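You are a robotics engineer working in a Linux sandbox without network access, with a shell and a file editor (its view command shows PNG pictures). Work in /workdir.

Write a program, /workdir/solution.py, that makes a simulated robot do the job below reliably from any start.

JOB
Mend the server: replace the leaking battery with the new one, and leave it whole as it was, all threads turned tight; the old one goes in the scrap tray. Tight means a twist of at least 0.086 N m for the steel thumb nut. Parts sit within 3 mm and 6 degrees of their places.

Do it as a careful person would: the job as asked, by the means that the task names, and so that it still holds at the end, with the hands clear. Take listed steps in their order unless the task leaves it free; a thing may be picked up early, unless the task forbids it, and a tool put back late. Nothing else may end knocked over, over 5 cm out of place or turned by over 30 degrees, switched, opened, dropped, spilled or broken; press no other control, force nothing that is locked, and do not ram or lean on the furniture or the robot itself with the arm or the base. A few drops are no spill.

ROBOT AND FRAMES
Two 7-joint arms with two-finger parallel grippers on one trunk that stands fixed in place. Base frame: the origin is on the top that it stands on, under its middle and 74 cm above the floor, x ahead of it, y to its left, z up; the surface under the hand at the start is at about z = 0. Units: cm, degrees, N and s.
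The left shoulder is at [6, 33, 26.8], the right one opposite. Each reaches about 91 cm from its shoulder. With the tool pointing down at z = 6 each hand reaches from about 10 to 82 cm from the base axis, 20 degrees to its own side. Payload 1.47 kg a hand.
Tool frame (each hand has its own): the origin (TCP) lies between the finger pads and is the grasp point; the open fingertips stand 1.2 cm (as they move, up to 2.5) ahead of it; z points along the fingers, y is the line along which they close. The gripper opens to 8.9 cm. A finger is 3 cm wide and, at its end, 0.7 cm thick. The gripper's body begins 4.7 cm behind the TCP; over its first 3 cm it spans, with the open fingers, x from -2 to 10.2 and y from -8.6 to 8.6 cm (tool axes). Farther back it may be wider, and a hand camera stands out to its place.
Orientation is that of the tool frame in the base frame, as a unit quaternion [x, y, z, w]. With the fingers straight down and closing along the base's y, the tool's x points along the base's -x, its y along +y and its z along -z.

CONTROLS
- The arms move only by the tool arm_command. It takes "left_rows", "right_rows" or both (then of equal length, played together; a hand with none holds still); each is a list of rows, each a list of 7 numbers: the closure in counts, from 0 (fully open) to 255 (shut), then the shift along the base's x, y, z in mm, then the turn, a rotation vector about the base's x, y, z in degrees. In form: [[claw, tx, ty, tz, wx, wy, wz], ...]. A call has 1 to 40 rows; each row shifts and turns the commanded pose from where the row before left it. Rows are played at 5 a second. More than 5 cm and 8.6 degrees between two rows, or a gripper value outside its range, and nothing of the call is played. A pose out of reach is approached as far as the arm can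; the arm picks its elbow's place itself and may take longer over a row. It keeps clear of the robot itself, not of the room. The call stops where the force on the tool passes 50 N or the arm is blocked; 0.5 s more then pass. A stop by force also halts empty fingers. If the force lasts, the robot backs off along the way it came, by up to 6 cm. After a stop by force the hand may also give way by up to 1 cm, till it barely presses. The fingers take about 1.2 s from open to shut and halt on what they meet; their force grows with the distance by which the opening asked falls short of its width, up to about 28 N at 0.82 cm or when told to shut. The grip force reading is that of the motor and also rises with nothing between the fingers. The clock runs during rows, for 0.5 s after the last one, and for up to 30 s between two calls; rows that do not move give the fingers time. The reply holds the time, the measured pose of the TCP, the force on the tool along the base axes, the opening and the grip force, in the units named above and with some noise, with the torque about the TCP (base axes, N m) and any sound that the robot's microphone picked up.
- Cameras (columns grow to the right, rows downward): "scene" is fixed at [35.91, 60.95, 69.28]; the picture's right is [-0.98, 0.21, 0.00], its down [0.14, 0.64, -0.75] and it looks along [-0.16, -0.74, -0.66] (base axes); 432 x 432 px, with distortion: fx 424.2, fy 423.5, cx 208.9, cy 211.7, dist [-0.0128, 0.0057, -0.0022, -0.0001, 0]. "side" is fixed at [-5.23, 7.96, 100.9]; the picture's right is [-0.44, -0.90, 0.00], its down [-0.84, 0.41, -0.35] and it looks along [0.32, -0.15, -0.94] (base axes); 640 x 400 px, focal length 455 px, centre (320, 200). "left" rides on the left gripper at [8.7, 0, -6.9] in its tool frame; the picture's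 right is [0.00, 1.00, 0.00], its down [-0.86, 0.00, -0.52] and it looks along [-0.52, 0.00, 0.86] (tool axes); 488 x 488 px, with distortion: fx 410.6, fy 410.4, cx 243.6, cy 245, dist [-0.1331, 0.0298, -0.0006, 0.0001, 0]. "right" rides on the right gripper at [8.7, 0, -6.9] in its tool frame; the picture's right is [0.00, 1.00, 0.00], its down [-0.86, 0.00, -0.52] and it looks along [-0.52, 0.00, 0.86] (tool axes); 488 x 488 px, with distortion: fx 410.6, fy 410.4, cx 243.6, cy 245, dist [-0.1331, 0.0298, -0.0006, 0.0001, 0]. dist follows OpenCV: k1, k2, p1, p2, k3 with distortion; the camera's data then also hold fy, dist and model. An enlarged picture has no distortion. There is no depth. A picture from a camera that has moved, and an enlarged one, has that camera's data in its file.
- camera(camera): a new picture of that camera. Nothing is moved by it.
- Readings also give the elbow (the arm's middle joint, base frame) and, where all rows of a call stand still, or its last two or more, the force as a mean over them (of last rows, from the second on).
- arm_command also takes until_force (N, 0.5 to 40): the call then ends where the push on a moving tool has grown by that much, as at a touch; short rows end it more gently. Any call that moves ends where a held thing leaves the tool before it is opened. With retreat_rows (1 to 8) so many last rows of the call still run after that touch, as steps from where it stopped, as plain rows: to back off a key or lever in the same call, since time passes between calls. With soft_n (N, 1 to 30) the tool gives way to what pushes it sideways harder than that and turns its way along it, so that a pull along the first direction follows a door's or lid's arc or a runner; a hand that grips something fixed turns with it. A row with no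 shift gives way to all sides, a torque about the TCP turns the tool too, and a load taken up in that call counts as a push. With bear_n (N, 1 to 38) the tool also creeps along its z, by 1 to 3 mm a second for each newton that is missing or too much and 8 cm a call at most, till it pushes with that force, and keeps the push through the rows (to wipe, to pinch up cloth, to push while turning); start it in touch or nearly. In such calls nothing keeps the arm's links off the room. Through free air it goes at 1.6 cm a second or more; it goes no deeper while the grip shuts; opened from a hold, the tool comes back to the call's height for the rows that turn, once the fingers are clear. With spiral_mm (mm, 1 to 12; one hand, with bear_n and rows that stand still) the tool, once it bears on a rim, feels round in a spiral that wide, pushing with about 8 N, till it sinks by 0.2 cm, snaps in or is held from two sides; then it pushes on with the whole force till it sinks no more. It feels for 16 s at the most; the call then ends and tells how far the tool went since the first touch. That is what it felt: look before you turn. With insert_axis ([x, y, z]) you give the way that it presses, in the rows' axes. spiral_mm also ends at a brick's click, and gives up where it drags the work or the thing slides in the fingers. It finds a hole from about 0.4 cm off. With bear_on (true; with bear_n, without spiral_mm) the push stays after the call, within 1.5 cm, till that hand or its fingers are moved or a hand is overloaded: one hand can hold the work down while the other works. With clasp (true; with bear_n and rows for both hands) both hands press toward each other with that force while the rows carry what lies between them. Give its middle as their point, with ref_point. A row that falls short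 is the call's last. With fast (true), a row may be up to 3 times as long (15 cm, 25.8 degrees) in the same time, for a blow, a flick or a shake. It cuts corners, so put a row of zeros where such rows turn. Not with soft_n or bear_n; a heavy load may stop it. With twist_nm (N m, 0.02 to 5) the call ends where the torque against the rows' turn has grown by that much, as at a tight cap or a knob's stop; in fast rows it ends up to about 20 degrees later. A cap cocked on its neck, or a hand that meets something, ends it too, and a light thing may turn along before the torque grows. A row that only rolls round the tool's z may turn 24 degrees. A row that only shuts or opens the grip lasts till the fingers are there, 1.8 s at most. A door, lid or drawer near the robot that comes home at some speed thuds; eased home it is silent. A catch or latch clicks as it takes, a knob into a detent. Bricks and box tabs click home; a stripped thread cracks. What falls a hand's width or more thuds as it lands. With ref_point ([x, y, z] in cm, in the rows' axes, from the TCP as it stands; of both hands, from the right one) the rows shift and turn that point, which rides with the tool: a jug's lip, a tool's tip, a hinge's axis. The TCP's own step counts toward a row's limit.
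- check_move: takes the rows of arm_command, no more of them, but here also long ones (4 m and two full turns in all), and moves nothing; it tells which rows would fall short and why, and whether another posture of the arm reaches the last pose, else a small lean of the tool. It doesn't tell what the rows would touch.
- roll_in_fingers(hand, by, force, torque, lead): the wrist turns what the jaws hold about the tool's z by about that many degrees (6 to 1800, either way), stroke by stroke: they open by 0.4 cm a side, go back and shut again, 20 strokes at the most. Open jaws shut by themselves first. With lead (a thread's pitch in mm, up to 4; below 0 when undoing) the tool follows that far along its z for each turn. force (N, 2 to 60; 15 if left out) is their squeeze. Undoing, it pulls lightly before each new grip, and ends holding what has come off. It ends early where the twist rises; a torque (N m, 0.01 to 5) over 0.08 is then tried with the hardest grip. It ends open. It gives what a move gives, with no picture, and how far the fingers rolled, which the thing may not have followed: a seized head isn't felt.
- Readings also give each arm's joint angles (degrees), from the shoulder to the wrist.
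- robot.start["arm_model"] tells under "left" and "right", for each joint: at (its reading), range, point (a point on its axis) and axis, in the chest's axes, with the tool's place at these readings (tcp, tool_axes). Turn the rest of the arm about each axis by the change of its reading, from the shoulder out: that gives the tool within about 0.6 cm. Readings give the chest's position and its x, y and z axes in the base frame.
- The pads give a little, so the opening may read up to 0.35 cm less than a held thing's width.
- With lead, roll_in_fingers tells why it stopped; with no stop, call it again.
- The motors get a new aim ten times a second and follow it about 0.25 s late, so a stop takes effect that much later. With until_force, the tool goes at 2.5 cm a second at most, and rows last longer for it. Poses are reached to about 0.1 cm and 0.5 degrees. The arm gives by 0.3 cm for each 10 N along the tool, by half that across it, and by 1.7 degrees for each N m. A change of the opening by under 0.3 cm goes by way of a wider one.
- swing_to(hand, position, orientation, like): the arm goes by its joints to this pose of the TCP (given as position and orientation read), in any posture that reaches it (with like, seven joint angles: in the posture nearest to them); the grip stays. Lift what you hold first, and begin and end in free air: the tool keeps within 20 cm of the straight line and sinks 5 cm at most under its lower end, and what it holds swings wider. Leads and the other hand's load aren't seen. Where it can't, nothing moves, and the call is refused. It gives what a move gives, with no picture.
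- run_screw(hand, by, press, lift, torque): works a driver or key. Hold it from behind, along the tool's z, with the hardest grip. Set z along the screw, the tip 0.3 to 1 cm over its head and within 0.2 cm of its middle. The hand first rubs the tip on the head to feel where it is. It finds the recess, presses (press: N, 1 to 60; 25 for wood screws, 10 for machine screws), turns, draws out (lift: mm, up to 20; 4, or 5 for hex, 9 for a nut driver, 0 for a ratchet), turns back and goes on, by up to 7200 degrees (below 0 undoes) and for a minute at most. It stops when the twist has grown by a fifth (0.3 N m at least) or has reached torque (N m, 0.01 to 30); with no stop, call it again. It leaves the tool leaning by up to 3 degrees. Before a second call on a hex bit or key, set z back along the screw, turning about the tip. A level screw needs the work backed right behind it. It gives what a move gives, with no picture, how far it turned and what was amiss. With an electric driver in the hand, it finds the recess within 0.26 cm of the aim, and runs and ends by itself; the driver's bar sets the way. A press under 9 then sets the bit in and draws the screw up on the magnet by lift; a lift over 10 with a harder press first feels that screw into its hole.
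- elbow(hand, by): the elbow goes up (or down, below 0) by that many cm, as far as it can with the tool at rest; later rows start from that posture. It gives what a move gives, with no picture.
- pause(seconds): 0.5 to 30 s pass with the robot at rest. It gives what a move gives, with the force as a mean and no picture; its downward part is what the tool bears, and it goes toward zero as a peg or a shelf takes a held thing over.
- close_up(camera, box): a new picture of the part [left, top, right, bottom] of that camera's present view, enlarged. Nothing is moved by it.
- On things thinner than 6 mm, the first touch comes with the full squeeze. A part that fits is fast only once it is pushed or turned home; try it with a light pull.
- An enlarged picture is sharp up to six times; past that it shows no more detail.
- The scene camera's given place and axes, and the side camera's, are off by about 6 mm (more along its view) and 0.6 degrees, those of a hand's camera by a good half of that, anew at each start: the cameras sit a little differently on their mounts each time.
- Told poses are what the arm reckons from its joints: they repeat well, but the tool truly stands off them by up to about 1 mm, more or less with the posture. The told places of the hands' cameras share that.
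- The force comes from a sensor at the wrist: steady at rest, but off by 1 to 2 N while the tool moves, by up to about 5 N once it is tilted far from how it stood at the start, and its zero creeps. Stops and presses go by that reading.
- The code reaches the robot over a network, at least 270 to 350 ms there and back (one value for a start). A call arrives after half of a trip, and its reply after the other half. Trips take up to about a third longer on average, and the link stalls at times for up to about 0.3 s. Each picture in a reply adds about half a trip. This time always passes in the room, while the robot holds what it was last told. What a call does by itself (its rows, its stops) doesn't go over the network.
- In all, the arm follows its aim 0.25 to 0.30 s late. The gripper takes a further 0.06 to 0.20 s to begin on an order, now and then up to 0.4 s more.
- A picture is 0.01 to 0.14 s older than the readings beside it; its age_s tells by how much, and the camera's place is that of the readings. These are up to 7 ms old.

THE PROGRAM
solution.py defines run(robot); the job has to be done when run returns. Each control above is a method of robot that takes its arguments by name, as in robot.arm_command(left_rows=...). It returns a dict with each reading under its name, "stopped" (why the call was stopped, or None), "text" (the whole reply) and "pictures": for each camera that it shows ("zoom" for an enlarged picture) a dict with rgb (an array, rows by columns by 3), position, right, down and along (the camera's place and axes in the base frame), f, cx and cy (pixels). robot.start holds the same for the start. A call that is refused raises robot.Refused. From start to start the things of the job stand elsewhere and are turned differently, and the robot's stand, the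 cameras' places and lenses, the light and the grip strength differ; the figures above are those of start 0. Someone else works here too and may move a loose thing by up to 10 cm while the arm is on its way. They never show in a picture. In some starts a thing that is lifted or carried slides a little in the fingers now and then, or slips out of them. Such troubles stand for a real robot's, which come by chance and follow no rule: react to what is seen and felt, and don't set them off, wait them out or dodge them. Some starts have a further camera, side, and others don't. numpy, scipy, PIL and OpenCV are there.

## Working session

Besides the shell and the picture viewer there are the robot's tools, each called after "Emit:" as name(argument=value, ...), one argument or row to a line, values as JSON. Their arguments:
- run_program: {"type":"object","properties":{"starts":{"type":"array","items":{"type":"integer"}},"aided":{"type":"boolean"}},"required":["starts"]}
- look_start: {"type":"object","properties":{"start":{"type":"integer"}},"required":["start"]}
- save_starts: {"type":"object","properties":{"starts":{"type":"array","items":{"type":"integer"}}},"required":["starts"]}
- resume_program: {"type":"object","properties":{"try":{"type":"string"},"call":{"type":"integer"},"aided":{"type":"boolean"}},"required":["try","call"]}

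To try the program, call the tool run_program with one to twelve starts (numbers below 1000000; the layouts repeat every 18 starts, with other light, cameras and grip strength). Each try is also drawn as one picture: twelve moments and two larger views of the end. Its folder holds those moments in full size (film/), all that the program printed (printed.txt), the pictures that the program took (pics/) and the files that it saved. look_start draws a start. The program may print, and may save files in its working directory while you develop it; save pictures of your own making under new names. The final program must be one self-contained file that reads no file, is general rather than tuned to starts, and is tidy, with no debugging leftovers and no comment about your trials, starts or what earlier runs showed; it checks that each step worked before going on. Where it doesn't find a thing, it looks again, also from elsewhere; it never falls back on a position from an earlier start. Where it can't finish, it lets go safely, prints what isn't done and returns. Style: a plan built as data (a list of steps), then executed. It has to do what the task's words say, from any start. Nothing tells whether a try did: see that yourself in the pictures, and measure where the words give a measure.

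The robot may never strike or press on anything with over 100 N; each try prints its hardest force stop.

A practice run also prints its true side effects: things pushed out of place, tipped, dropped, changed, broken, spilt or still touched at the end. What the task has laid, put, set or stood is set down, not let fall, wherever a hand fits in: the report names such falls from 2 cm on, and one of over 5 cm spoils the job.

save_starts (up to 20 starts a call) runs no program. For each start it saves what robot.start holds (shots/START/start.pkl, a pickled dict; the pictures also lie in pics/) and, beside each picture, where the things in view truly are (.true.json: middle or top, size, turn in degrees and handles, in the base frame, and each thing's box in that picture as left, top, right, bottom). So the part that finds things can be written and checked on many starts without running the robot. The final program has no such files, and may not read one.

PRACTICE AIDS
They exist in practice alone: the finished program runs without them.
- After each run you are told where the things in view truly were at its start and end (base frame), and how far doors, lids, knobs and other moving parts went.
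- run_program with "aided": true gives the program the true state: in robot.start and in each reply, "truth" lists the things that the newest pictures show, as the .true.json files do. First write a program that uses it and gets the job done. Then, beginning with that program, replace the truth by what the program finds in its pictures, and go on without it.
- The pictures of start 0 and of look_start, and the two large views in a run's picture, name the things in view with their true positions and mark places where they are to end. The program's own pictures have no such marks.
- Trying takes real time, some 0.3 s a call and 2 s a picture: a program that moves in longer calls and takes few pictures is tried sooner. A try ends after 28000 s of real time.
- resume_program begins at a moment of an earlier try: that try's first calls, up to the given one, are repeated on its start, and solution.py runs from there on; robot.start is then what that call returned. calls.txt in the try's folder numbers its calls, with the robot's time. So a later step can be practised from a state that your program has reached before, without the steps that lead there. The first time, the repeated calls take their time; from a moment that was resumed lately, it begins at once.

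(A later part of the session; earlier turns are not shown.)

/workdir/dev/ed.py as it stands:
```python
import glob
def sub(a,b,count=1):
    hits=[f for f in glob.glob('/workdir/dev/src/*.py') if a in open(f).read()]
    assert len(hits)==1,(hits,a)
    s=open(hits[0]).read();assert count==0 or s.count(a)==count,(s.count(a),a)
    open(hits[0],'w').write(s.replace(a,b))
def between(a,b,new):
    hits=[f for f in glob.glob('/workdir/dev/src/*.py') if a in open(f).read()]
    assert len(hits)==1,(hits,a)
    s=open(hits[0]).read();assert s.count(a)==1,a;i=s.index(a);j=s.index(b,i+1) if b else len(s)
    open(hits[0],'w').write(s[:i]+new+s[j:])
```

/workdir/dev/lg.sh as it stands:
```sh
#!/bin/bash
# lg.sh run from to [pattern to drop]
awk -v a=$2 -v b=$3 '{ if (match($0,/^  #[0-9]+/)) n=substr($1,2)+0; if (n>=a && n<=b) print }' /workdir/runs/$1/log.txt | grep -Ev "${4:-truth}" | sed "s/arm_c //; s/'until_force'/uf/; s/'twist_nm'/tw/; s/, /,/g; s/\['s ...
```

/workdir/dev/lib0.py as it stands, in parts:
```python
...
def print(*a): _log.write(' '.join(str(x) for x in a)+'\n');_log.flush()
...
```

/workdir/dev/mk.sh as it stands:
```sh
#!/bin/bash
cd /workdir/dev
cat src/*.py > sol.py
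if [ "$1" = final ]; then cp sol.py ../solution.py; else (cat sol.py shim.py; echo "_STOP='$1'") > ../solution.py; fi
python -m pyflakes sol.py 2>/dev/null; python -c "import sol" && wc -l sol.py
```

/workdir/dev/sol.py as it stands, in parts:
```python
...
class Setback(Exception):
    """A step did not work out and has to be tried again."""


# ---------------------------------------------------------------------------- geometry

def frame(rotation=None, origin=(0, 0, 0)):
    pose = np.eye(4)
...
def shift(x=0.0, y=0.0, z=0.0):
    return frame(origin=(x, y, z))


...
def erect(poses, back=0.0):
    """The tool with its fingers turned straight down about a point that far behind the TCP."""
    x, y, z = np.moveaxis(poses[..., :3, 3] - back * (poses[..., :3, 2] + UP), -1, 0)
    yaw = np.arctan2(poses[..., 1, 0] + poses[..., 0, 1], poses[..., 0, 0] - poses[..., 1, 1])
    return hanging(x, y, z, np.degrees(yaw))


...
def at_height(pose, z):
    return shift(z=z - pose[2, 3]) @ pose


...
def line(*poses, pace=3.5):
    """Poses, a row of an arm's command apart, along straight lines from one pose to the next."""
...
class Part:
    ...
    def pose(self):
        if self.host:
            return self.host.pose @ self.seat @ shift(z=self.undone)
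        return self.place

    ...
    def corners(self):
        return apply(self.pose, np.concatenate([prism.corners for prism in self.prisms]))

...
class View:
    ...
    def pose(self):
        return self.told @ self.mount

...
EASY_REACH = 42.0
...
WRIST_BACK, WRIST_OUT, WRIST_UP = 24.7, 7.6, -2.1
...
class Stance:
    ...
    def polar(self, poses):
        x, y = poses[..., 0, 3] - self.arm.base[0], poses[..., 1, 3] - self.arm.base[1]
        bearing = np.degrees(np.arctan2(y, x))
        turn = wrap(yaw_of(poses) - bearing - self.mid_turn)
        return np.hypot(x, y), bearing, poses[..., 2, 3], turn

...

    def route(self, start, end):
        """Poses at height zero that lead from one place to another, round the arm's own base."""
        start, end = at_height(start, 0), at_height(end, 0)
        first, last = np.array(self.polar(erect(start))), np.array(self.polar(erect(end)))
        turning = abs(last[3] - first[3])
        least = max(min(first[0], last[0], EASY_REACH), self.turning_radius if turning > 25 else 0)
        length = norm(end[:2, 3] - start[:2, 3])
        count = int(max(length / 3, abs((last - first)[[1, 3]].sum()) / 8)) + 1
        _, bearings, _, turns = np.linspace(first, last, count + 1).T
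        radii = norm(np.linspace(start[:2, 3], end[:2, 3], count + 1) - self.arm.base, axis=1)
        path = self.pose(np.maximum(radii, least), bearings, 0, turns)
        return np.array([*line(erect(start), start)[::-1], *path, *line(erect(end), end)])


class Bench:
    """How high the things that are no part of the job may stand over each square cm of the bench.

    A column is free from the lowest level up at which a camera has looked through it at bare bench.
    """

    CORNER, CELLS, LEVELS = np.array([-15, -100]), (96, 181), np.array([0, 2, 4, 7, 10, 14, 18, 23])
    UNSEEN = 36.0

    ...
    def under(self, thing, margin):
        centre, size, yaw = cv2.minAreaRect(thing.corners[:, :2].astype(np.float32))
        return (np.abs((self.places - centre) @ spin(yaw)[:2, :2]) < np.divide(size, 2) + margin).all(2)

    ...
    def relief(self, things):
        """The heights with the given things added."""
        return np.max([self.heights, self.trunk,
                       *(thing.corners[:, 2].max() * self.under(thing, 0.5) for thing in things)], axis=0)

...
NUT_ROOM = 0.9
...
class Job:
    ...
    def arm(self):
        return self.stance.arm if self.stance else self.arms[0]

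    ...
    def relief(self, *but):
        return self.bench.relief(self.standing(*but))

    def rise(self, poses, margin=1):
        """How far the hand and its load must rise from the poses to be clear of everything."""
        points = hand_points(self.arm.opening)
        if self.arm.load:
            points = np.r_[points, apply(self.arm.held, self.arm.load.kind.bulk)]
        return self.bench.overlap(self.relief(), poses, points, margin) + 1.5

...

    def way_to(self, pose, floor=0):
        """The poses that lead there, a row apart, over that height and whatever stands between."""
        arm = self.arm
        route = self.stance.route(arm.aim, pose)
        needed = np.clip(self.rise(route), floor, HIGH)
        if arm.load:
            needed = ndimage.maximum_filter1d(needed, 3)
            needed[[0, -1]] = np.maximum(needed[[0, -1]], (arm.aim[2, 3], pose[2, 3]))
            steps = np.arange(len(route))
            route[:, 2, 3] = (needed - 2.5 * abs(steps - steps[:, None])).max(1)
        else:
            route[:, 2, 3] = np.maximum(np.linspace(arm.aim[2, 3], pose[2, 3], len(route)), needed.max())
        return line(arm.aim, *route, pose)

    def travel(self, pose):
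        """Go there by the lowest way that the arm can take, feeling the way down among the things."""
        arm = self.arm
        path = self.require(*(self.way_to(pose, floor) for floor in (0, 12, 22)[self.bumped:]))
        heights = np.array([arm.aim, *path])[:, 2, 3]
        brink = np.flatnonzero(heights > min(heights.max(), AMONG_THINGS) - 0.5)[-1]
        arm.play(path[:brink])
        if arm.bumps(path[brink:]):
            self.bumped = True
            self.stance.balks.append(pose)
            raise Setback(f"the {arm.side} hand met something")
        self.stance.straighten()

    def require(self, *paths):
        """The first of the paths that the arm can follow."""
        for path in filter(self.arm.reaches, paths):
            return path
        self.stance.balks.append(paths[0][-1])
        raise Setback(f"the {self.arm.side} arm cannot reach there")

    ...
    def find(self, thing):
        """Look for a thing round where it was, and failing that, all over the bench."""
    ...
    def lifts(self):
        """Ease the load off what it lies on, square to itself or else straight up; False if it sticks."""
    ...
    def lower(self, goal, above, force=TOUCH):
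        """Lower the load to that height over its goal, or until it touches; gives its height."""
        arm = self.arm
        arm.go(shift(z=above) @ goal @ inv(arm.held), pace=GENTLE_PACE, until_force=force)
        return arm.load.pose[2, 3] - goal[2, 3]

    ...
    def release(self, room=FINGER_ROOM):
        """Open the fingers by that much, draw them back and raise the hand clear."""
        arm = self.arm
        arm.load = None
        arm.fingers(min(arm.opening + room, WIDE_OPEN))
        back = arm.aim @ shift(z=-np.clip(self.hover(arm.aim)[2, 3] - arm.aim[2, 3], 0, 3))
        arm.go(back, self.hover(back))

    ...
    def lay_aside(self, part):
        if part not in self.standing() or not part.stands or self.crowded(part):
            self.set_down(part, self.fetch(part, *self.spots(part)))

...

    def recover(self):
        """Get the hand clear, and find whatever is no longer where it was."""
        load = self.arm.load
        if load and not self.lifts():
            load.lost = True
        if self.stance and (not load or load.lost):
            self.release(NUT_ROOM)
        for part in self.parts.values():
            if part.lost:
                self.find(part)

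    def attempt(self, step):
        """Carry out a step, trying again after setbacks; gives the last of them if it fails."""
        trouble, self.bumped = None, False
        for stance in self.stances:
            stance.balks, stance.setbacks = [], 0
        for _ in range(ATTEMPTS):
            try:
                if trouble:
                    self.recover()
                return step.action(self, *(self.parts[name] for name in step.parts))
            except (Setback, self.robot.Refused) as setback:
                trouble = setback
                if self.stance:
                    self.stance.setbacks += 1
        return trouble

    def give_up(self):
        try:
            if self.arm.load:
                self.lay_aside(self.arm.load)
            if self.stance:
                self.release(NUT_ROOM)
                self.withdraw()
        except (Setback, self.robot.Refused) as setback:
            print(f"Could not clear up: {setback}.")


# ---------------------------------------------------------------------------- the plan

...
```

```bash
cd /workdir/dev; python - <<'E'
from ed import *
between('''    def route(self, start, end):''','''class Bench:''','''    def route(self, start, end, back):
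        """Poses at height zero that lead from one place to another, round the arm's own base.

        The tool is erect on the way. At the ends it leans about a point that far behind the TCP.
        """
        setting_out, arriving = (at_height(erect(pose, back), 0) for pose in (start, end))
        first, last = np.array(self.polar(setting_out)), np.array(self.polar(arriving))
        turning = abs(last[3] - first[3])
        least = max(min(first[0], last[0], EASY_REACH), self.turning_radius if turning > 25 else 0)
        length = norm(arriving[:2, 3] - setting_out[:2, 3])
        count = int(max(length / 3, abs((last - first)[[1, 3]].sum()) / 8)) + 1
        _, bearings, _, turns = np.linspace(first, last, count + 1).T
        radii = norm(np.linspace(setting_out[:2, 3], arriving[:2, 3], count + 1) - self.arm.base, axis=1)
        path = self.pose(np.maximum(radii, least), bearings, 0, turns)
        return np.array([*line(setting_out, at_height(start, 0))[::-1], *path,
                         *line(arriving, at_height(end, 0))])


''')
sub('''    def way_to(self, pose, floor=0):''','''    def way_to(self, pose, floor=0, back=0):''')
sub("self.stance.route(arm.aim, pose)","self.stance.route(arm.aim, pose, back)")
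sub('''        path = self.require(*(self.way_to(pose, floor) for floor in (0, 12, 22)[self.bumped:]))
''','''        floors = (12, 22) if self.bumped else (0, 12, 22)
        backs = (0, WRIST_BACK / 2) if max(arm.aim[2, 2], pose[2, 2]) > -0.98 else (0,)
        path = self.require(*(self.way_to(pose, floor, back) for floor in floors for back in backs))
''')
sub('''        raise Setback(f"the {self.arm.side} arm cannot reach there")''','''        raise OutOfReach(f"the {self.arm.side} arm cannot reach there")''')
sub('''    """A step did not work out and has to be tried again."""
''','''    """A step did not work out and has to be tried again."""


class OutOfReach(Setback):
    """The arm has no way to where it is wanted."""
''')
between('''    def recover(self):''','''    def attempt(self, step):''','''    def let_go(self):
        """Lower any load until it touches, wherever that is, and take the hand away."""
        load = self.arm.load
        if load:
            load.lost = True
            self.stance.balks.append(self.arm.aim)
            self.lower(shift(z=-load.corners[:, 2].min()) @ load.pose, -0.9)
        self.release(NUT_ROOM)

    def recover(self, trouble):
        """Get the hand clear, and find whatever is no longer where it was."""
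        load = self.arm.load
        stranded = (load and isinstance(trouble, OutOfReach) and self.stance.setbacks > 2
                    and not self.relief()[self.bench.under(load, 0)].any())
        if self.stance and (not load or stranded or not self.lifts()):
            self.let_go()
        for part in self.parts.values():
            if part.lost:
                self.find(part)

''')
sub("                    self.recover()","                    self.recover(trouble)")
between('''    def give_up(self):''','''# ---------------------------------------------------------------------------- the plan''','''    def unload(self):
        if self.arm.load:
            self.lay_aside(self.arm.load)

    def give_up(self):
        """Set down what the hand holds, at a free place if it gets there, and take the hand clear."""
        for action in self.unload, self.let_go, self.withdraw:
            try:
                if self.stance:
                    action()
            except (Setback, self.robot.Refused) as setback:
                print(f"While clearing up: {setback}.")


''')
sub('''        if self.arm.load:
            self.lay_aside(self.arm.load)
        if not seek(''','''        self.unload()
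        if not seek(''')
E
./mk.sh ""
```

```text
2087 sol.py
```

Emit:
run_program(
  starts=[202,212,213,214,215,216,217,220,221,227,228,231],
  aided=true,
)

```text
start 202: the program ran to its end; ended at 870 s after 432 calls; force stops 0; side effects: none; picture: runs/042_start202/film.png
truly, at the start (base frame, cm): server base middle [26.2, -25.9, 4.4], turned -73.0 degrees; new battery middle [9.4, -18.7, 1.0], turned 9.0 degrees; server cover middle [26.2, -25.9, 5.7], turned -73.0 degrees; steel thumb nut middle [24.6, -20.6, 8.5], turned -73.0 degrees; steel thumb nut middle [27.8, -31.2, 8.5], turned -73.0 degrees; box file middle [59.5, -75.0, 18.0], turned -90.0 degrees; scrap tray middle [16.5, -48.8, 1.5], turned -6.0 degrees; server leaflet middle [52.1, -25.7, 13.3], turned -106.0 degrees
truly, at the end (base frame, cm): server base middle [26.2, -25.9, 4.4], turned -73.0 degrees; new battery middle [9.4, -25.0, 1.0], turned 10.0 degrees; battery clamp middle [49.9, 5.9, 1.4], turned 0.0 degrees; main board middle [33.9, -2.0, 1.1], turned -150.0 degrees; drive board middle [18.0, -8.0, 0.8], turned -120.0 degrees; server cover middle [23.9, 6.0, 4.7], turned 0.0 degrees; steel thumb nut middle [35.9, -14.0, 0.7], turned 148.0 degrees; steel thumb nut middle [25.9, -9.9, 0.7], turned 140.0 degrees; leaking battery middle [16.6, -48.6, 1.4], turned 174.0 degrees; server leaflet middle [52.1, -25.7, 13.3], turned -106.0 degrees
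Stopped: no arm can bring the new battery to its place. Not done: put in the new battery; put back the battery clamp; put back the main board; put back the drive board; put back the cover; screw the left nut on tight; screw the right nut on tight; take the hands clear.
setbacks: ['#369 the fingers missed the new battery', '#374 the new battery is not where it was', '#418 no arm can bring the new battery to its place', '#420 no arm can bring the new battery to its place', '#422 no arm can bring the new battery to its place', '#424 no arm can bring the new battery to its place', '#426 no arm can bring the new battery to its place', '#428 no arm can bring the new battery to its place'] cpu 87 wall 1442

start 212: the program ran to its end; ended at 1591 s after 827 calls; force stops 0; side effects: none; picture: runs/042_start212/film.png
truly, at the start (base frame, cm): server base middle [24.8, 15.7, 4.4], turned -86.0 degrees; new battery middle [34.3, -1.2, 1.0], turned 92.0 degrees; server cover middle [24.8, 15.7, 5.7], turned -86.0 degrees; steel thumb nut middle [24.5, 21.2, 8.5], turned -86.0 degrees; steel thumb nut middle [25.2, 10.2, 8.5], turned -86.0 degrees; scrap tray top [24.1, -24.8, 0.3], turned -27.0 degrees; server leaflet middle [51.0, 1.6, 13.3], turned -92.0 degrees; coffee mug middle [47.1, 47.0, 4.8], turned 168.0 degrees; scrap tray middle [24.1, -24.8, 1.5], turned -27.0 degrees
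truly, at the end (base frame, cm): server base middle [24.6, 15.0, 4.4], turned -87.0 degrees; new battery middle [24.6, 15.0, 2.0], turned -88.0 degrees; server cover middle [24.6, 15.0, 5.7], turned -88.0 degrees; steel thumb nut middle [24.3, 20.5, 8.5], turned 111.0 degrees; steel thumb nut middle [24.8, 9.5, 8.5], turned 8.0 degrees; leaking battery middle [24.2, -24.7, 1.4], turned -27.0 degrees; scrap tray top [24.1, -24.8, 0.3], turned -27.0 degrees; server leaflet middle [51.0, 1.6, 13.3], turned -92.0 degrees; scrap tray middle [24.1, -24.8, 1.5], turned -27.0 degrees
The server is mended.
setbacks: ['#162 the left nut slipped out of the fingers', '#421 the new battery slipped out of the fingers', '#635 the right arm cannot reach there', '#640 the right arm cannot reach there', '#645 the right arm cannot reach there', '#650 the right arm cannot reach there'] cpu 52 wall 2209

start 213: the program ran to its end; ended at 1370 s after 692 calls; force stops 0; side effects: none; picture: runs/042_start213/film.png
truly, at the start (base frame, cm): server base middle [22.8, -21.6, 4.4], turned -78.0 degrees; new battery middle [21.1, -37.0, 1.0], turned -17.0 degrees; server cover middle [22.8, -21.6, 5.7], turned -78.0 degrees; steel thumb nut middle [21.6, -16.2, 8.5], turned -78.0 degrees; steel thumb nut middle [24.0, -26.9, 8.5], turned -78.0 degrees; server leaflet middle [48.4, -19.3, 13.3], turned -102.0 degrees; coffee mug middle [47.1, 17.0, 4.8], turned 168.0 degrees; box file middle [64.5, -80.0, 18.0], turned -90.0 degrees; scrap tray middle [14.9, -51.8, 1.5], turned -28.0 degrees
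truly, at the end (base frame, cm): server base middle [22.8, -20.7, 4.4], turned -78.0 degrees; new battery middle [22.8, -20.7, 2.0], turned -78.0 degrees; server cover middle [22.9, -20.6, 5.7], turned -78.0 degrees; steel thumb nut middle [21.7, -15.3, 8.5], turned 145.0 degrees; steel thumb nut middle [24.0, -26.1, 8.5], turned 137.0 degrees; leaking battery middle [14.9, -52.0, 1.4], turned -28.0 degrees; scrap tray top [14.9, -51.8, 0.3], turned -28.0 degrees; coffee mug middle [47.1, 17.0, 4.8], turned 168.0 degrees; server leaflet middle [48.4, -19.3, 13.3], turned -102.0 degrees
The server is mended.
setbacks: [] cpu 29 wall 2011

start 214: the program ran to its end; ended at 1799 s after 925 calls; force stops 0; side effects: none; picture: runs/042_start214/film.png
truly, at the start (base frame, cm): server base middle [16.7, 0.5, 4.4], turned -106.0 degrees; new battery middle [26.4, -10.0, 1.0], turned -95.0 degrees; server cover middle [16.7, 0.5, 5.7], turned -106.0 degrees; steel thumb nut middle [18.2, 5.8, 8.5], turned -106.0 degrees; steel thumb nut middle [15.2, -4.8, 8.5], turned -106.0 degrees; scrap tray top [24.4, -24.3, 0.3], turned -20.0 degrees; server leaflet middle [56.3, -12.2, 13.3], turned -99.0 degrees; scrap tray middle [24.4, -24.3, 1.5], turned -20.0 degrees; box file middle [64.5, -55.0, 18.0], turned -90.0 degrees; coffee mug middle [47.1, 42.0, 4.8], turned 168.0 degrees
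truly, at the end (base frame, cm): server base middle [17.0, 0.8, 4.4], turned -109.0 degrees; new battery middle [17.1, 0.7, 2.0], turned -109.0 degrees; server cover middle [17.1, 0.8, 5.7], turned -109.0 degrees; steel thumb nut middle [18.8, 6.0, 8.5], turned -106.0 degrees; steel thumb nut middle [15.2, -4.4, 8.5], turned 108.0 degrees; leaking battery middle [24.4, -24.5, 1.4], turned -20.0 degrees; scrap tray top [24.4, -24.3, 0.3], turned -20.0 degrees; server leaflet middle [56.3, -12.2, 13.3], turned -99.0 degrees; scrap tray middle [24.4, -24.3, 1.5], turned -20.0 degrees
The server is mended.
setbacks: ['#339 the new battery slipped out of the fingers', '#437 the new battery is not where it was', '#714 the left nut slipped out of the fingers'] cpu 101 wall 2481

start 215: the program ran to its end; ended at 1365 s after 683 calls; force stops 0; side effects: none; picture: runs/042_start215/film.png
truly, at the start (base frame, cm): server base middle [24.7, 24.0, 4.4], turned -63.0 degrees; new battery middle [30.0, 3.0, 1.0], turned 116.0 degrees; server cover middle [24.7, 24.0, 5.7], turned -63.0 degrees; steel thumb nut middle [22.1, 28.9, 8.5], turned -63.0 degrees; steel thumb nut middle [27.2, 19.1, 8.5], turned -63.0 degrees; scrap tray top [18.2, -14.8, 0.3], turned -36.0 degrees; server leaflet middle [61.4, 19.2, 13.3], turned -93.0 degrees; coffee mug middle [47.1, 57.0, 4.8], turned 168.0 degrees; pen pot middle [71.5, 58.0, 4.9], turned -90.0 degrees
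truly, at the end (base frame, cm): server base middle [24.7, 24.1, 4.4], turned -61.0 degrees; new battery middle [24.7, 24.1, 2.0], turned -61.0 degrees; server cover middle [24.7, 24.1, 5.7], turned -61.0 degrees; steel thumb nut middle [22.1, 28.9, 8.5], turned 33.0 degrees; steel thumb nut middle [27.3, 19.2, 8.5], turned 148.0 degrees; leaking battery middle [18.3, -15.2, 1.4], turned 144.0 degrees; scrap tray top [18.2, -14.8, 0.3], turned -36.0 degrees; scrap tray middle [18.2, -14.8, 1.5], turned -36.0 degrees; server leaflet middle [61.4, 19.2, 13.3], turned -93.0 degrees
The server is mended.
setbacks: [] cpu 28 wall 2066

start 216: the program ran to its end; ended at 1350 s after 693 calls; force stops 0; side effects: none; picture: runs/042_start216/film.png
truly, at the start (base frame, cm): server base middle [16.5, -2.4, 4.4], turned -122.0 degrees; new battery middle [34.8, -3.1, 1.0], turned 162.0 degrees; main board middle [16.5, -2.4, 4.9], turned -122.0 degrees; server cover middle [16.5, -2.4, 5.7], turned -122.0 degrees; steel thumb nut middle [19.4, 2.3, 8.5], turned -122.0 degrees; steel thumb nut middle [13.6, -7.1, 8.5], turned -122.0 degrees; leaking battery middle [16.5, -2.4, 2.0], turned -122.0 degrees; scrap tray top [27.4, -28.9, 0.3], turned -9.0 degrees; server leaflet middle [60.4, 0.4, 13.3], turned -95.0 degrees; scrap tray middle [27.4, -28.9, 1.5], turned -9.0 degrees; coffee mug middle [47.1, 37.0, 4.8], turned 168.0 degrees
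truly, at the end (base frame, cm): server base middle [16.5, -2.6, 4.4], turned -124.0 degrees; new battery middle [16.4, -2.6, 2.0], turned -124.0 degrees; main board middle [16.5, -2.6, 4.9], turned -124.0 degrees; server cover middle [16.4, -2.7, 5.7], turned -124.0 degrees; steel thumb nut middle [19.5, 2.0, 8.5], turned 85.0 degrees; steel thumb nut middle [13.4, -7.2, 8.5], turned 85.0 degrees; leaking battery middle [27.5, -28.9, 1.4], turned -9.0 degrees; scrap tray top [27.5, -28.9, 0.3], turned -9.0 degrees; server leaflet middle [60.4, 0.4, 13.3], turned -95.0 degrees
The server is mended.
setbacks: ['#328 the new battery slipped out of the fingers'] cpu 38 wall 2025

start 217: the program ran to its end; ended at 1358 s after 696 calls; force stops 0; side effects: none; picture: runs/042_start217/film.png
truly, at the start (base frame, cm): server base middle [30.1, 20.5, 4.4], turned -127.0 degrees; new battery middle [18.3, 11.0, 1.0], turned -60.0 degrees; main board middle [30.1, 20.5, 4.9], turned -127.0 degrees; server cover middle [30.1, 20.5, 5.7], turned -127.0 degrees; steel thumb nut middle [33.4, 24.9, 8.5], turned -127.0 degrees; steel thumb nut middle [26.8, 16.1, 8.5], turned -127.0 degrees; scrap tray top [16.5, -12.4, 0.3], turned 36.0 degrees; coffee mug middle [47.1, 57.0, 4.8], turned 168.0 degrees; server leaflet middle [54.8, 25.2, 13.3], turned -89.0 degrees
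truly, at the end (base frame, cm): server base middle [29.8, 20.4, 4.4], turned -127.0 degrees; new battery middle [29.8, 20.3, 2.0], turned -127.0 degrees; main board middle [29.8, 20.3, 4.9], turned -127.0 degrees; server cover middle [29.9, 20.4, 5.7], turned -127.0 degrees; steel thumb nut middle [33.1, 24.7, 8.5], turned 85.0 degrees; steel thumb nut middle [26.5, 16.0, 8.5], turned 73.0 degrees; leaking battery middle [16.6, -12.4, 1.4], turned 35.0 degrees; scrap tray top [16.5, -12.4, 0.3], turned 36.0 degrees; server leaflet middle [54.8, 25.2, 13.3], turned -89.0 degrees; scrap tray middle [16.5, -12.4, 1.5], turned 36.0 degrees
The server is mended.
setbacks: ['#427 the drive board slipped out of the fingers'] cpu 36 wall 2014

start 220: the program ran to its end; ended at 1728 s after 906 calls; force stops 0; side effects: none; picture: runs/042_start220/film.png
truly, at the start (base frame, cm): server base middle [26.2, -25.9, 4.4], turned -73.0 degrees; new battery middle [9.4, -18.7, 1.0], turned 9.0 degrees; server cover middle [26.2, -25.9, 5.7], turned -73.0 degrees; steel thumb nut middle [24.6, -20.6, 8.5], turned -73.0 degrees; steel thumb nut middle [27.8, -31.1, 8.5], turned -73.0 degrees; server leaflet middle [52.1, -25.6, 13.3], turned -106.0 degrees; coffee mug middle [42.0, 22.0, 4.8], turned 168.0 degrees; box file middle [59.5, -75.0, 18.0], turned -90.0 degrees; scrap tray middle [16.6, -48.8, 1.5], turned -6.0 degrees; pen pot middle [66.5, 23.0, 4.9], turned -90.0 degrees
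truly, at the end (base frame, cm): server base middle [25.9, -25.7, 4.4], turned -76.0 degrees; new battery middle [25.8, -25.7, 2.0], turned -76.0 degrees; server cover middle [25.8, -25.8, 5.7], turned -76.0 degrees; steel thumb nut middle [24.5, -20.4, 8.5], turned 154.0 degrees; steel thumb nut middle [27.2, -31.0, 8.5], turned 137.0 degrees; leaking battery middle [16.7, -48.5, 1.4], turned -5.0 degrees; scrap tray top [16.6, -48.8, 0.3], turned -6.0 degrees; server leaflet middle [52.1, -25.6, 13.3], turned -106.0 degrees
The server is mended.
setbacks: ['#129 the left nut slipped out of the fingers'] cpu 143 wall 2351

start 221: the program ran to its end; ended at 1566 s after 833 calls; force stops 0; side effects: none; picture: runs/042_start221/film.png
truly, at the start (base frame, cm): server base middle [11.3, 13.3, 4.4], turned -120.0 degrees; new battery middle [16.1, -8.8, 1.0], turned -55.0 degrees; server cover middle [11.3, 13.3, 5.7], turned -120.0 degrees; steel thumb nut middle [14.0, 18.0, 8.5], turned -120.0 degrees; steel thumb nut middle [8.5, 8.5, 8.5], turned -120.0 degrees; scrap tray top [29.5, 15.3, 0.3], turned 135.0 degrees; server leaflet middle [60.9, 3.2, 13.3], turned -89.0 degrees; coffee mug middle [47.1, 52.0, 4.8], turned 168.0 degrees; scrap tray middle [29.5, 15.3, 1.5], turned 135.0 degrees
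truly, at the end (base frame, cm): server base middle [11.2, 12.7, 4.4], turned -123.0 degrees; new battery middle [11.2, 12.6, 2.0], turned -123.0 degrees; server cover middle [11.1, 12.7, 5.7], turned -123.0 degrees; steel thumb nut middle [14.2, 17.3, 8.5], turned 71.0 degrees; steel thumb nut middle [8.2, 8.1, 8.5], turned -176.0 degrees; leaking battery middle [29.2, 15.4, 1.4], turned -46.0 degrees; scrap tray top [29.5, 15.3, 0.3], turned 135.0 degrees; server leaflet middle [60.9, 3.2, 13.3], turned -89.0 degrees; scrap tray middle [29.5, 15.3, 1.5], turned 135.0 degrees
The server is mended.
setbacks: ['#377 the new battery is not where it was'] cpu 39 wall 2331

start 227: the program ran to its end; ended at 1613 s after 825 calls; force stops 0; side effects: none; picture: runs/042_start227/film.png
truly, at the start (base frame, cm): server base middle [21.5, -36.3, 4.4], turned -95.0 degrees; new battery middle [9.9, -50.8, 1.0], turned 177.0 degrees; main board middle [21.5, -36.3, 4.9], turned -95.0 degrees; server cover middle [21.5, -36.3, 5.7], turned -95.0 degrees; steel thumb nut middle [22.0, -30.9, 8.5], turned -95.0 degrees; steel thumb nut middle [21.0, -41.8, 8.5], turned -95.0 degrees; scrap tray top [28.7, -56.6, 0.3], turned 9.0 degrees; coffee mug middle [47.1, 7.0, 4.8], turned 168.0 degrees; pen pot middle [71.5, 8.0, 4.9], turned -90.0 degrees
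truly, at the end (base frame, cm): server base middle [21.8, -36.5, 4.4], turned -96.0 degrees; new battery middle [21.8, -36.6, 2.0], turned -96.0 degrees; main board middle [21.8, -36.5, 4.9], turned -96.0 degrees; server cover middle [21.8, -36.5, 5.7], turned -95.0 degrees; steel thumb nut middle [22.3, -31.1, 8.5], turned 48.0 degrees; steel thumb nut middle [21.2, -42.0, 8.5], turned 108.0 degrees; leaking battery middle [28.7, -56.9, 1.4], turned -170.0 degrees; scrap tray top [28.7, -56.6, 0.3], turned 9.0 degrees; coffee mug middle [47.1, 7.0, 4.8], turned 168.0 degrees
The server is mended.
setbacks: ['#302 the right arm cannot reach there', '#333 the right arm did not get there', '#378 the new battery is not where it was', '#509 the right arm cannot reach there'] cpu 43 wall 2403

start 228: the program ran to its end; ended at 1685 s after 902 calls; force stops 0; side effects: none; picture: runs/042_start228/film.png
truly, at the start (base frame, cm): server base middle [12.4, -12.7, 4.4], turned -58.0 degrees; new battery middle [30.4, -22.6, 1.0], turned 76.0 degrees; server cover middle [12.4, -12.7, 5.7], turned -58.0 degrees; steel thumb nut middle [9.5, -8.0, 8.5], turned -58.0 degrees; steel thumb nut middle [15.2, -17.4, 8.5], turned -58.0 degrees; scrap tray top [23.3, -38.4, 0.3], turned -14.0 degrees; server leaflet middle [52.7, -17.1, 13.3], turned -107.0 degrees; box file middle [64.5, -70.0, 18.0], turned -90.0 degrees; scrap tray middle [23.3, -38.4, 1.5], turned -14.0 degrees; coffee mug middle [47.0, 27.0, 4.8], turned 168.0 degrees
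truly, at the end (base frame, cm): server base middle [12.6, -12.5, 4.4], turned -58.0 degrees; new battery middle [12.6, -12.5, 2.0], turned -58.0 degrees; server cover middle [12.7, -12.5, 5.7], turned -58.0 degrees; steel thumb nut middle [9.7, -7.8, 8.5], turned 79.0 degrees; steel thumb nut middle [15.5, -17.2, 8.5], turned 168.0 degrees; leaking battery middle [23.1, -38.5, 1.4], turned -134.0 degrees; scrap tray top [23.3, -38.4, 0.3], turned -14.0 degrees; server leaflet middle [52.7, -17.1, 13.3], turned -107.0 degrees; coffee mug middle [47.0, 27.0, 4.8], turned 168.0 degrees
The server is mended.
setbacks: ['#138 the left nut slipped out of the fingers', '#313 the cover slipped out of the fingers', '#586 the drive board is not where it was'] cpu 71 wall 2416

start 231: the program ran to its end; ended at 1345 s after 700 calls; force stops 0; side effects: none; picture: runs/042_start231/film.png
truly, at the start (base frame, cm): server base middle [22.8, -21.6, 4.4], turned -78.0 degrees; new battery middle [21.1, -37.0, 1.0], turned -17.0 degrees; server cover middle [22.8, -21.6, 5.7], turned -78.0 degrees; steel thumb nut middle [21.6, -16.2, 8.5], turned -78.0 degrees; steel thumb nut middle [24.0, -26.9, 8.5], turned -78.0 degrees; server leaflet middle [48.4, -19.3, 13.3], turned -102.0 degrees; coffee mug middle [47.1, 17.0, 4.8], turned 168.0 degrees; scrap tray middle [14.9, -51.8, 1.5], turned -28.0 degrees
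truly, at the end (base frame, cm): server base middle [23.0, -21.1, 4.4], turned -79.0 degrees; new battery middle [23.1, -21.2, 2.0], turned -79.0 degrees; server cover middle [23.0, -21.1, 5.7], turned -79.0 degrees; steel thumb nut middle [21.9, -15.7, 8.5], turned 139.0 degrees; steel thumb nut middle [24.1, -26.5, 8.5], turned 127.0 degrees; leaking battery middle [14.8, -51.6, 1.4], turned -29.0 degrees; scrap tray top [14.9, -51.8, 0.3], turned -28.0 degrees; coffee mug middle [47.1, 17.0, 4.8], turned 168.0 degrees; server leaflet middle [48.4, -19.3, 13.3], turned -102.0 degrees
The server is mended.
setbacks: [] cpu 29 wall 2092
```

```bash
cd /workdir/dev; cp -r src old/src_042; grep -l leant ../runs/042*/log.txt; for f in ../runs/042*/log.txt; do grep -c " elbow " $f; done | tr '\n' ' '; echo; W=330 ./lg.sh 042_start212 628 660 'sightings|truth|camer|calibr|fit|colour_sh'
```

```text
3 6 3 6 3 5 16 7 2 4 6 2 
 = sits cover -> True 
== STEP screw the left nut on tight call 628
 = choose left nut -> 1.12 False rightN G2.1E <24.38 20.97 7.79 y-57.8 t0.0,-0.0> True 
 > adopt rightN
  #630 t1202 l 16  <35.62 3.23 32.96 y-45.4 T179.6> w 8.83 F [-0.2,0.9,0.2] Tz 0.01 q [52,-12,-6,113,-2,79,1] el [6,34,57]  
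  #631 t1205 swing l 0  <12.72 21.30 114.68 y120.1 T44.0> w 8.83 F [0.1,0.3,0.1] Tz -0.03 q [63,-9,-1,24,-2,29,0] el [6,33,57]  
  #632 t1208 swing r 0  <35.68 -3.31 32.93 y44.9 T179.8> w 3.6 F [-0.5,-0.2,-0.8] Tz 0.0 q [45,-12,0,113,0,79,0] el [5,-34,57]  
 > inspect left nut <34.00 27.87 2.82 y60.0 T180.0>
  #633 CHECK right hand would fall short: row 13 (row 13: the arm is stretched; short by 3.2 cm and 1.0 degrees; another posture of the arm reaches the last pose)
  #634 CHECK right hand would fall short: row 13 (row 13: the arm is stretched; short by 3.2 cm and 1.0 degrees; another posture of the arm reaches the last pose)
  #635 CHECK right hand would fall short: row 13 (row 13: the arm is stretched; short by 3.2 cm and 1.0 degrees; another posture of the arm reaches the last pose)
!! SETBACK the right arm cannot reach there
 > recover the right arm cannot reach there
  #636 t1211 r 1  <35.68 -3.26 32.97 y44.9 T179.8> w 4.49 F [-0.3,-0.3,-0.9] Tz 0.0 q [45,-12,0,113,0,79,0] el [6,-33,57]  
  #637 t1213 r 2  <35.71 -3.30 33.04 y44.9 T179.7> w 4.49 F [-0.4,0.0,-0.7] Tz -0.01 q [45,-12,0,112,0,79,0] el [5,-33,57]  
 = choose left nut -> 0.82 False rightN G2.1E <24.38 20.97 7.79 y-87.8 t0.0,-0.0> True 
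 > adopt rightN
 > inspect left nut <34.00 27.87 2.82 y105.0 T180.0>
  #638 CHECK right hand would fall short: row 13 (row 13: the arm is stretched; short by 3.1 cm and 5.0 degrees; another posture of the arm reaches the last pose)
  #639 CHECK right hand would fall short: row 13 (row 13: the arm is stretched; short by 3.1 cm and 5.0 degrees; another posture of the arm reaches the last pose)
  #640 CHECK right hand would fall short: row 13 (row 13: the arm is stretched; short by 3.1 cm and 5.0 degrees; another posture of the arm reaches the last pose)
!! SETBACK the right arm cannot reach there
 > recover the right arm cannot reach there
  #641 t1215 r 1  <35.71 -3.30 33.04 y44.9 T179.7> w 5.4 F [-0.3,-0.2,-0.8] Tz 0.0 q [45,-12,0,112,0,79,0] el [5,-33,57]  
  #642 t1217 r 2  <35.71 -3.30 33.03 y44.9 T179.7> w 5.4 F [-0.3,-0.2,-0.8] Tz 0.0 q [45,-12,0,112,0,79,0] el [5,-33,57]  
 = choose left nut -> 2.32 False rightN G2.1E <24.38 20.97 7.79 y-87.8 t0.0,-0.0> True 
 > adopt rightN
 > inspect left nut <34.00 27.87 2.82 y150.0 T180.0>
  #643 CHECK right hand would fall short: row 16 (row 16: the arm is stretched; short by 2.6 cm and 8.0 degrees; another posture of the arm reaches the last pose)
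  #644 CHECK right hand would fall short: row 16 (row 16: the arm is stretched; short by 2.6 cm and 8.0 degrees; another posture of the arm reaches the last pose)
  #645 CHECK right hand would fall short: row 16 (row 16: the arm is stretched; short by 2.6 cm and 8.0 degrees; another posture of the arm reaches the last pose)
!! SETBACK the right arm cannot reach there
 > recover the right arm cannot reach there
  #646 t1219 r 1  <35.71 -3.30 33.03 y44.9 T179.7> w 6.29 F [-0.2,-0.4,-0.9] Tz 0.0 q [45,-12,0,112,0,79,0] el [5,-33,57]  
  #647 t1221 r 2  <35.71 -3.30 33.03 y44.9 T179.7> w 6.29 F [-0.1,-0.1,-1.1] Tz 0.0 q [45,-12,0,112,0,79,0] el [5,-33,57]  
 = choose left nut -> 4.82 False rightN G2.1E <24.38 20.97 7.79 y2.2 t0.0,-0.0> True 
 > adopt rightN
 > inspect left nut <34.00 27.87 2.82 y15.0 T180.0>
  #648 CHECK right hand would fall short: row 13 (row 13: the arm is stretched; short by 3.0 cm and 2.0 degrees; another posture of the arm reaches the last pose)
  #649 CHECK right hand would fall short: row 13 (row 13: the arm is stretched; short by 3.0 cm and 2.0 degrees; another posture of the arm reaches the last pose)
  #650 CHECK right hand would fall short: row 13 (row 13: the arm is stretched; short by 3.0 cm and 2.0 degrees; another posture of the arm reaches the last pose)
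!! SETBACK the right arm cannot reach there
 > recover the right arm cannot reach there
  #651 t1223 r 1  <35.71 -3.30 33.03 y44.9 T179.7> w 7.2 F [0.0,-0.3,-0.8] Tz -0.01 q [45,-12,0,112,0,79,0] el [5,-33,57]  
  #652 t1225 r 2  <35.71 -3.30 33.03 y44.9 T179.7> w 7.2 F [0.1,-0.2,-0.9] Tz 0.0 q [45,-12,0,112,0,79,0] el [5,-33,57]  
 = choose left nut -> 5.30 False leftF G2.1E <24.38 20.97 7.79 y2.2 t0.0,-0.0> True 
 > adopt leftF
  #654 t1227 r 5  <35.72 -3.30 33.02 y44.9 T179.5> w 7.2 F [-0.2,-0.1,-0.7] Tz -0.01 q [45,-11,0,112,0,79,0] el [6,-33,57]  
  #655 t1230 swing r 0  <12.76 -21.23 114.65 y-120.3 T44.2> w 7.2 F [0.4,-0.8,-0.7] Tz 0.09 q [58,-9,0,23,2,30,-1] el [6,-32,57]  
  #656 t1234 swing l 0  <32.09 6.89 32.97 y100.0 T179.9> w 8.83 F [0.3,0.5,0.3] Tz 0.02 q [-7,16,66,91,165,-83,-20] el [17,30,54]  
 > inspect left nut <34.00 27.87 2.82 y60.0 T180.0>
  #658 t1238 l 13  <31.60 24.01 14.60 y72.5 T179.6> w 8.83 F [-0.1,0.8,0.2] Tz 0.0 q [-70,23,104,136,152,-53,-55] el [14,41,54]  
  #659 t1246 l 7 {uf: 9.0} <30.56 29.79 4.87 y60.0 T179.9> w 8.83 F [0.2,0.9,0.2] Tz 0.0 q [-63,27,86,148,135,-39,-60] el [17,43,53]  
 > grasp left nut G2.1E
```

```bash
cd /workdir/dev; for r in "298 304" "329 335" "505 511"; do W=330 ./lg.sh 042_start227 $r 'sightings|truth|camer|calibr|fit|colour_sh'; echo; done
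```

```text
  #298 t601 swing r 0  <40.31 3.23 78.11 y-130.6 T22.2> w 4.4 F [2.2,0.9,-0.6] Tz 0.06 q [42,15,5,90,-2,-83,2] el [15,-24,54]  
  #299 t606 swing r 0  <32.10 -6.77 32.99 y-100.0 T179.9> w 4.4 F [0.4,-0.4,0.2] Tz 0.02 q [-7,17,67,90,165,-83,-19] el [17,-30,54]  
 > inspect server <21.56 -36.48 5.51 y-95.4 T180.0>
  #300 CHECK right hand would fall short: row 18 (row 18: the arm would meet the robot's body; short by 0.8 cm and 0.0 degrees; another posture of the arm reaches the last pose)
  #301 CHECK right hand would fall short: row 18 (row 18: the arm would meet the robot's body; short by 0.8 cm and 0.0 degrees; another posture of the arm reaches the last pose)
  #302 CHECK right hand would fall short: row 18 (row 18: the arm would meet the robot's body; short by 1.2 cm and 0.0 degrees; another posture of the arm reaches the last pose)
!! SETBACK the right arm cannot reach there
 > recover the right arm cannot reach there
  #303 t608 r 1  <32.14 -6.79 32.98 y-100.1 T179.9> w 5.21 F [0.4,-0.5,0.3] Tz 0.02 q [-7,17,67,90,165,-83,-19] el [17,-30,54]  
  #304 t609 r 2  <32.14 -6.79 32.98 y-100.1 T179.9> w 5.21 F [0.6,-0.4,0.5] Tz 0.02 q [-7,17,67,90,165,-83,-19] el [17,-30,54]  
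 = choose battery clamp -> 4.51 False rightF G1.8E <12.00 -18.48 0.00 y150.0 t0.0,0.0> True 
 > adopt rightF
 > inspect server <21.56 -36.48 5.51 y84.6 T180.0>

  #329 t662 r 21 {uf: 3.0} <11.95 -18.46 4.51 y-30.0 T179.9> w 1.8 F [0.3,-0.1,0.6] Tz 0.02 q [-52,14,130,163,156,-28,-49] el [12,-34,56] STOP in row 17 (right hand): the force on the tool changed by as much as was asked; the commanded pose now  
 = lower <12.00 -18.48 0.00 y150.0 t0.0,0.0> -0.90 -> -0.06 
  #330 t663 r 1  <11.96 -18.47 4.51 y-30.0 T179.9> w 3.19 F [0.3,-0.2,0.5] Tz 0.02 q [-52,14,130,163,156,-28,-49] el [12,-34,56]  
  #331 t664 r 2  <11.97 -18.46 6.78 y-30.0 T179.9> w 3.19 F [0.2,-0.4,0.4] Tz 0.02 q [-55,21,135,163,154,-35,-46] el [13,-36,56]  
== STEP put the leaking battery in the scrap tray call 331
 = choose leaking battery -> 5.09 False rightF G3.7E <28.64 -57.50 0.29 y-170.5 t0.0,-0.0> True 
 > adopt rightF
 > inspect server <21.60 -36.52 4.31 y-95.5 T179.9>
  #333 t668 r 15  <21.66 -29.71 15.36 y-76.0 T179.7> w 8.83 F [0.6,-0.1,0.4] Tz 0.02 q [-117,35,146,156,158,-56,-57] el [3,-46,53] STOP in row 11 (right hand): the arm was blocked (arm near the robot's body); the commanded pose is now the 
!! SETBACK the right arm did not get there
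 > recover the right arm did not get there
  #334 t669 r 1  <21.63 -29.66 15.32 y-75.9 T179.7> w 8.83 F [0.5,-0.7,0.2] Tz 0.02 q [-117,35,146,156,158,-56,-57] el [3,-46,53]  
  #335 t670 r 2  <21.63 -29.66 15.32 y-75.9 T179.7> w 8.83 F [0.5,-0.6,0.3] Tz 0.02 q [-117,35,146,156,158,-56,-57] el [3,-46,53]  
 = choose leaking battery -> 5.59 False rightF G3.7E <28.64 -57.50 0.29 y-170.5 t0.0,-0.0> True 
 > adopt rightF
 > inspect server <21.60 -36.52 4.31 y-95.5 T179.9>

  #506 t1019 r 5 {uf: 5} <36.47 -13.25 4.70 y-60.1 T179.5> w 3.01 F [0.3,-0.7,-0.9] Tz 0.01 q [-23,58,80,126,112,-65,-25] el [31,-38,41]  
 = lifts -> True 
 > insert main board <0.00 0.00 3.80 y0.0 t0.0,0.0> 0
 > inspect server <22.43 -36.67 6.98 y-5.2 T180.0>
  #507 CHECK right hand would fall short: row 15 (row 15: the arm would meet the robot's body; short by 0.7 cm and 0.0 degrees; another posture of the arm reaches the last pose)
  #508 CHECK right hand would fall short: row 17 (row 17: the arm would meet the robot's body; short by 0.9 cm and 0.0 degrees; another posture of the arm reaches the last pose)
  #509 CHECK right hand would fall short: row 18 (row 18: the arm would meet the robot's body; short by 0.3 cm and 0.0 degrees; another posture of the arm reaches the last pose)
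!! SETBACK the right arm cannot reach there
 > recover the right arm cannot reach there
  #510 t1021 r 2 {uf: 5} <36.45 -13.24 4.67 y-60.1 T179.5> w 3.01 F [0.2,-0.6,-0.8] Tz 0.01 q [-23,58,80,126,112,-65,-25] el [31,-38,41]  
 = lifts -> True 
 = choose main board -> 10.93 False rightF G3.0E <21.59 -36.59 3.75 y-95.2 t-0.0,0.0> True 
 = choose main board -> 7.85 False rightF G3.0E <36.00 -12.60 0.00 y-150.0 t0.0,0.0> False (3.3s)
 > set_down main board <36.00 -12.60 0.00 y-150.0 t0.0,0.0>
 > poise <36.00 -12.60 0.00 y-150.0 t0.0,0.0> 2.20
```

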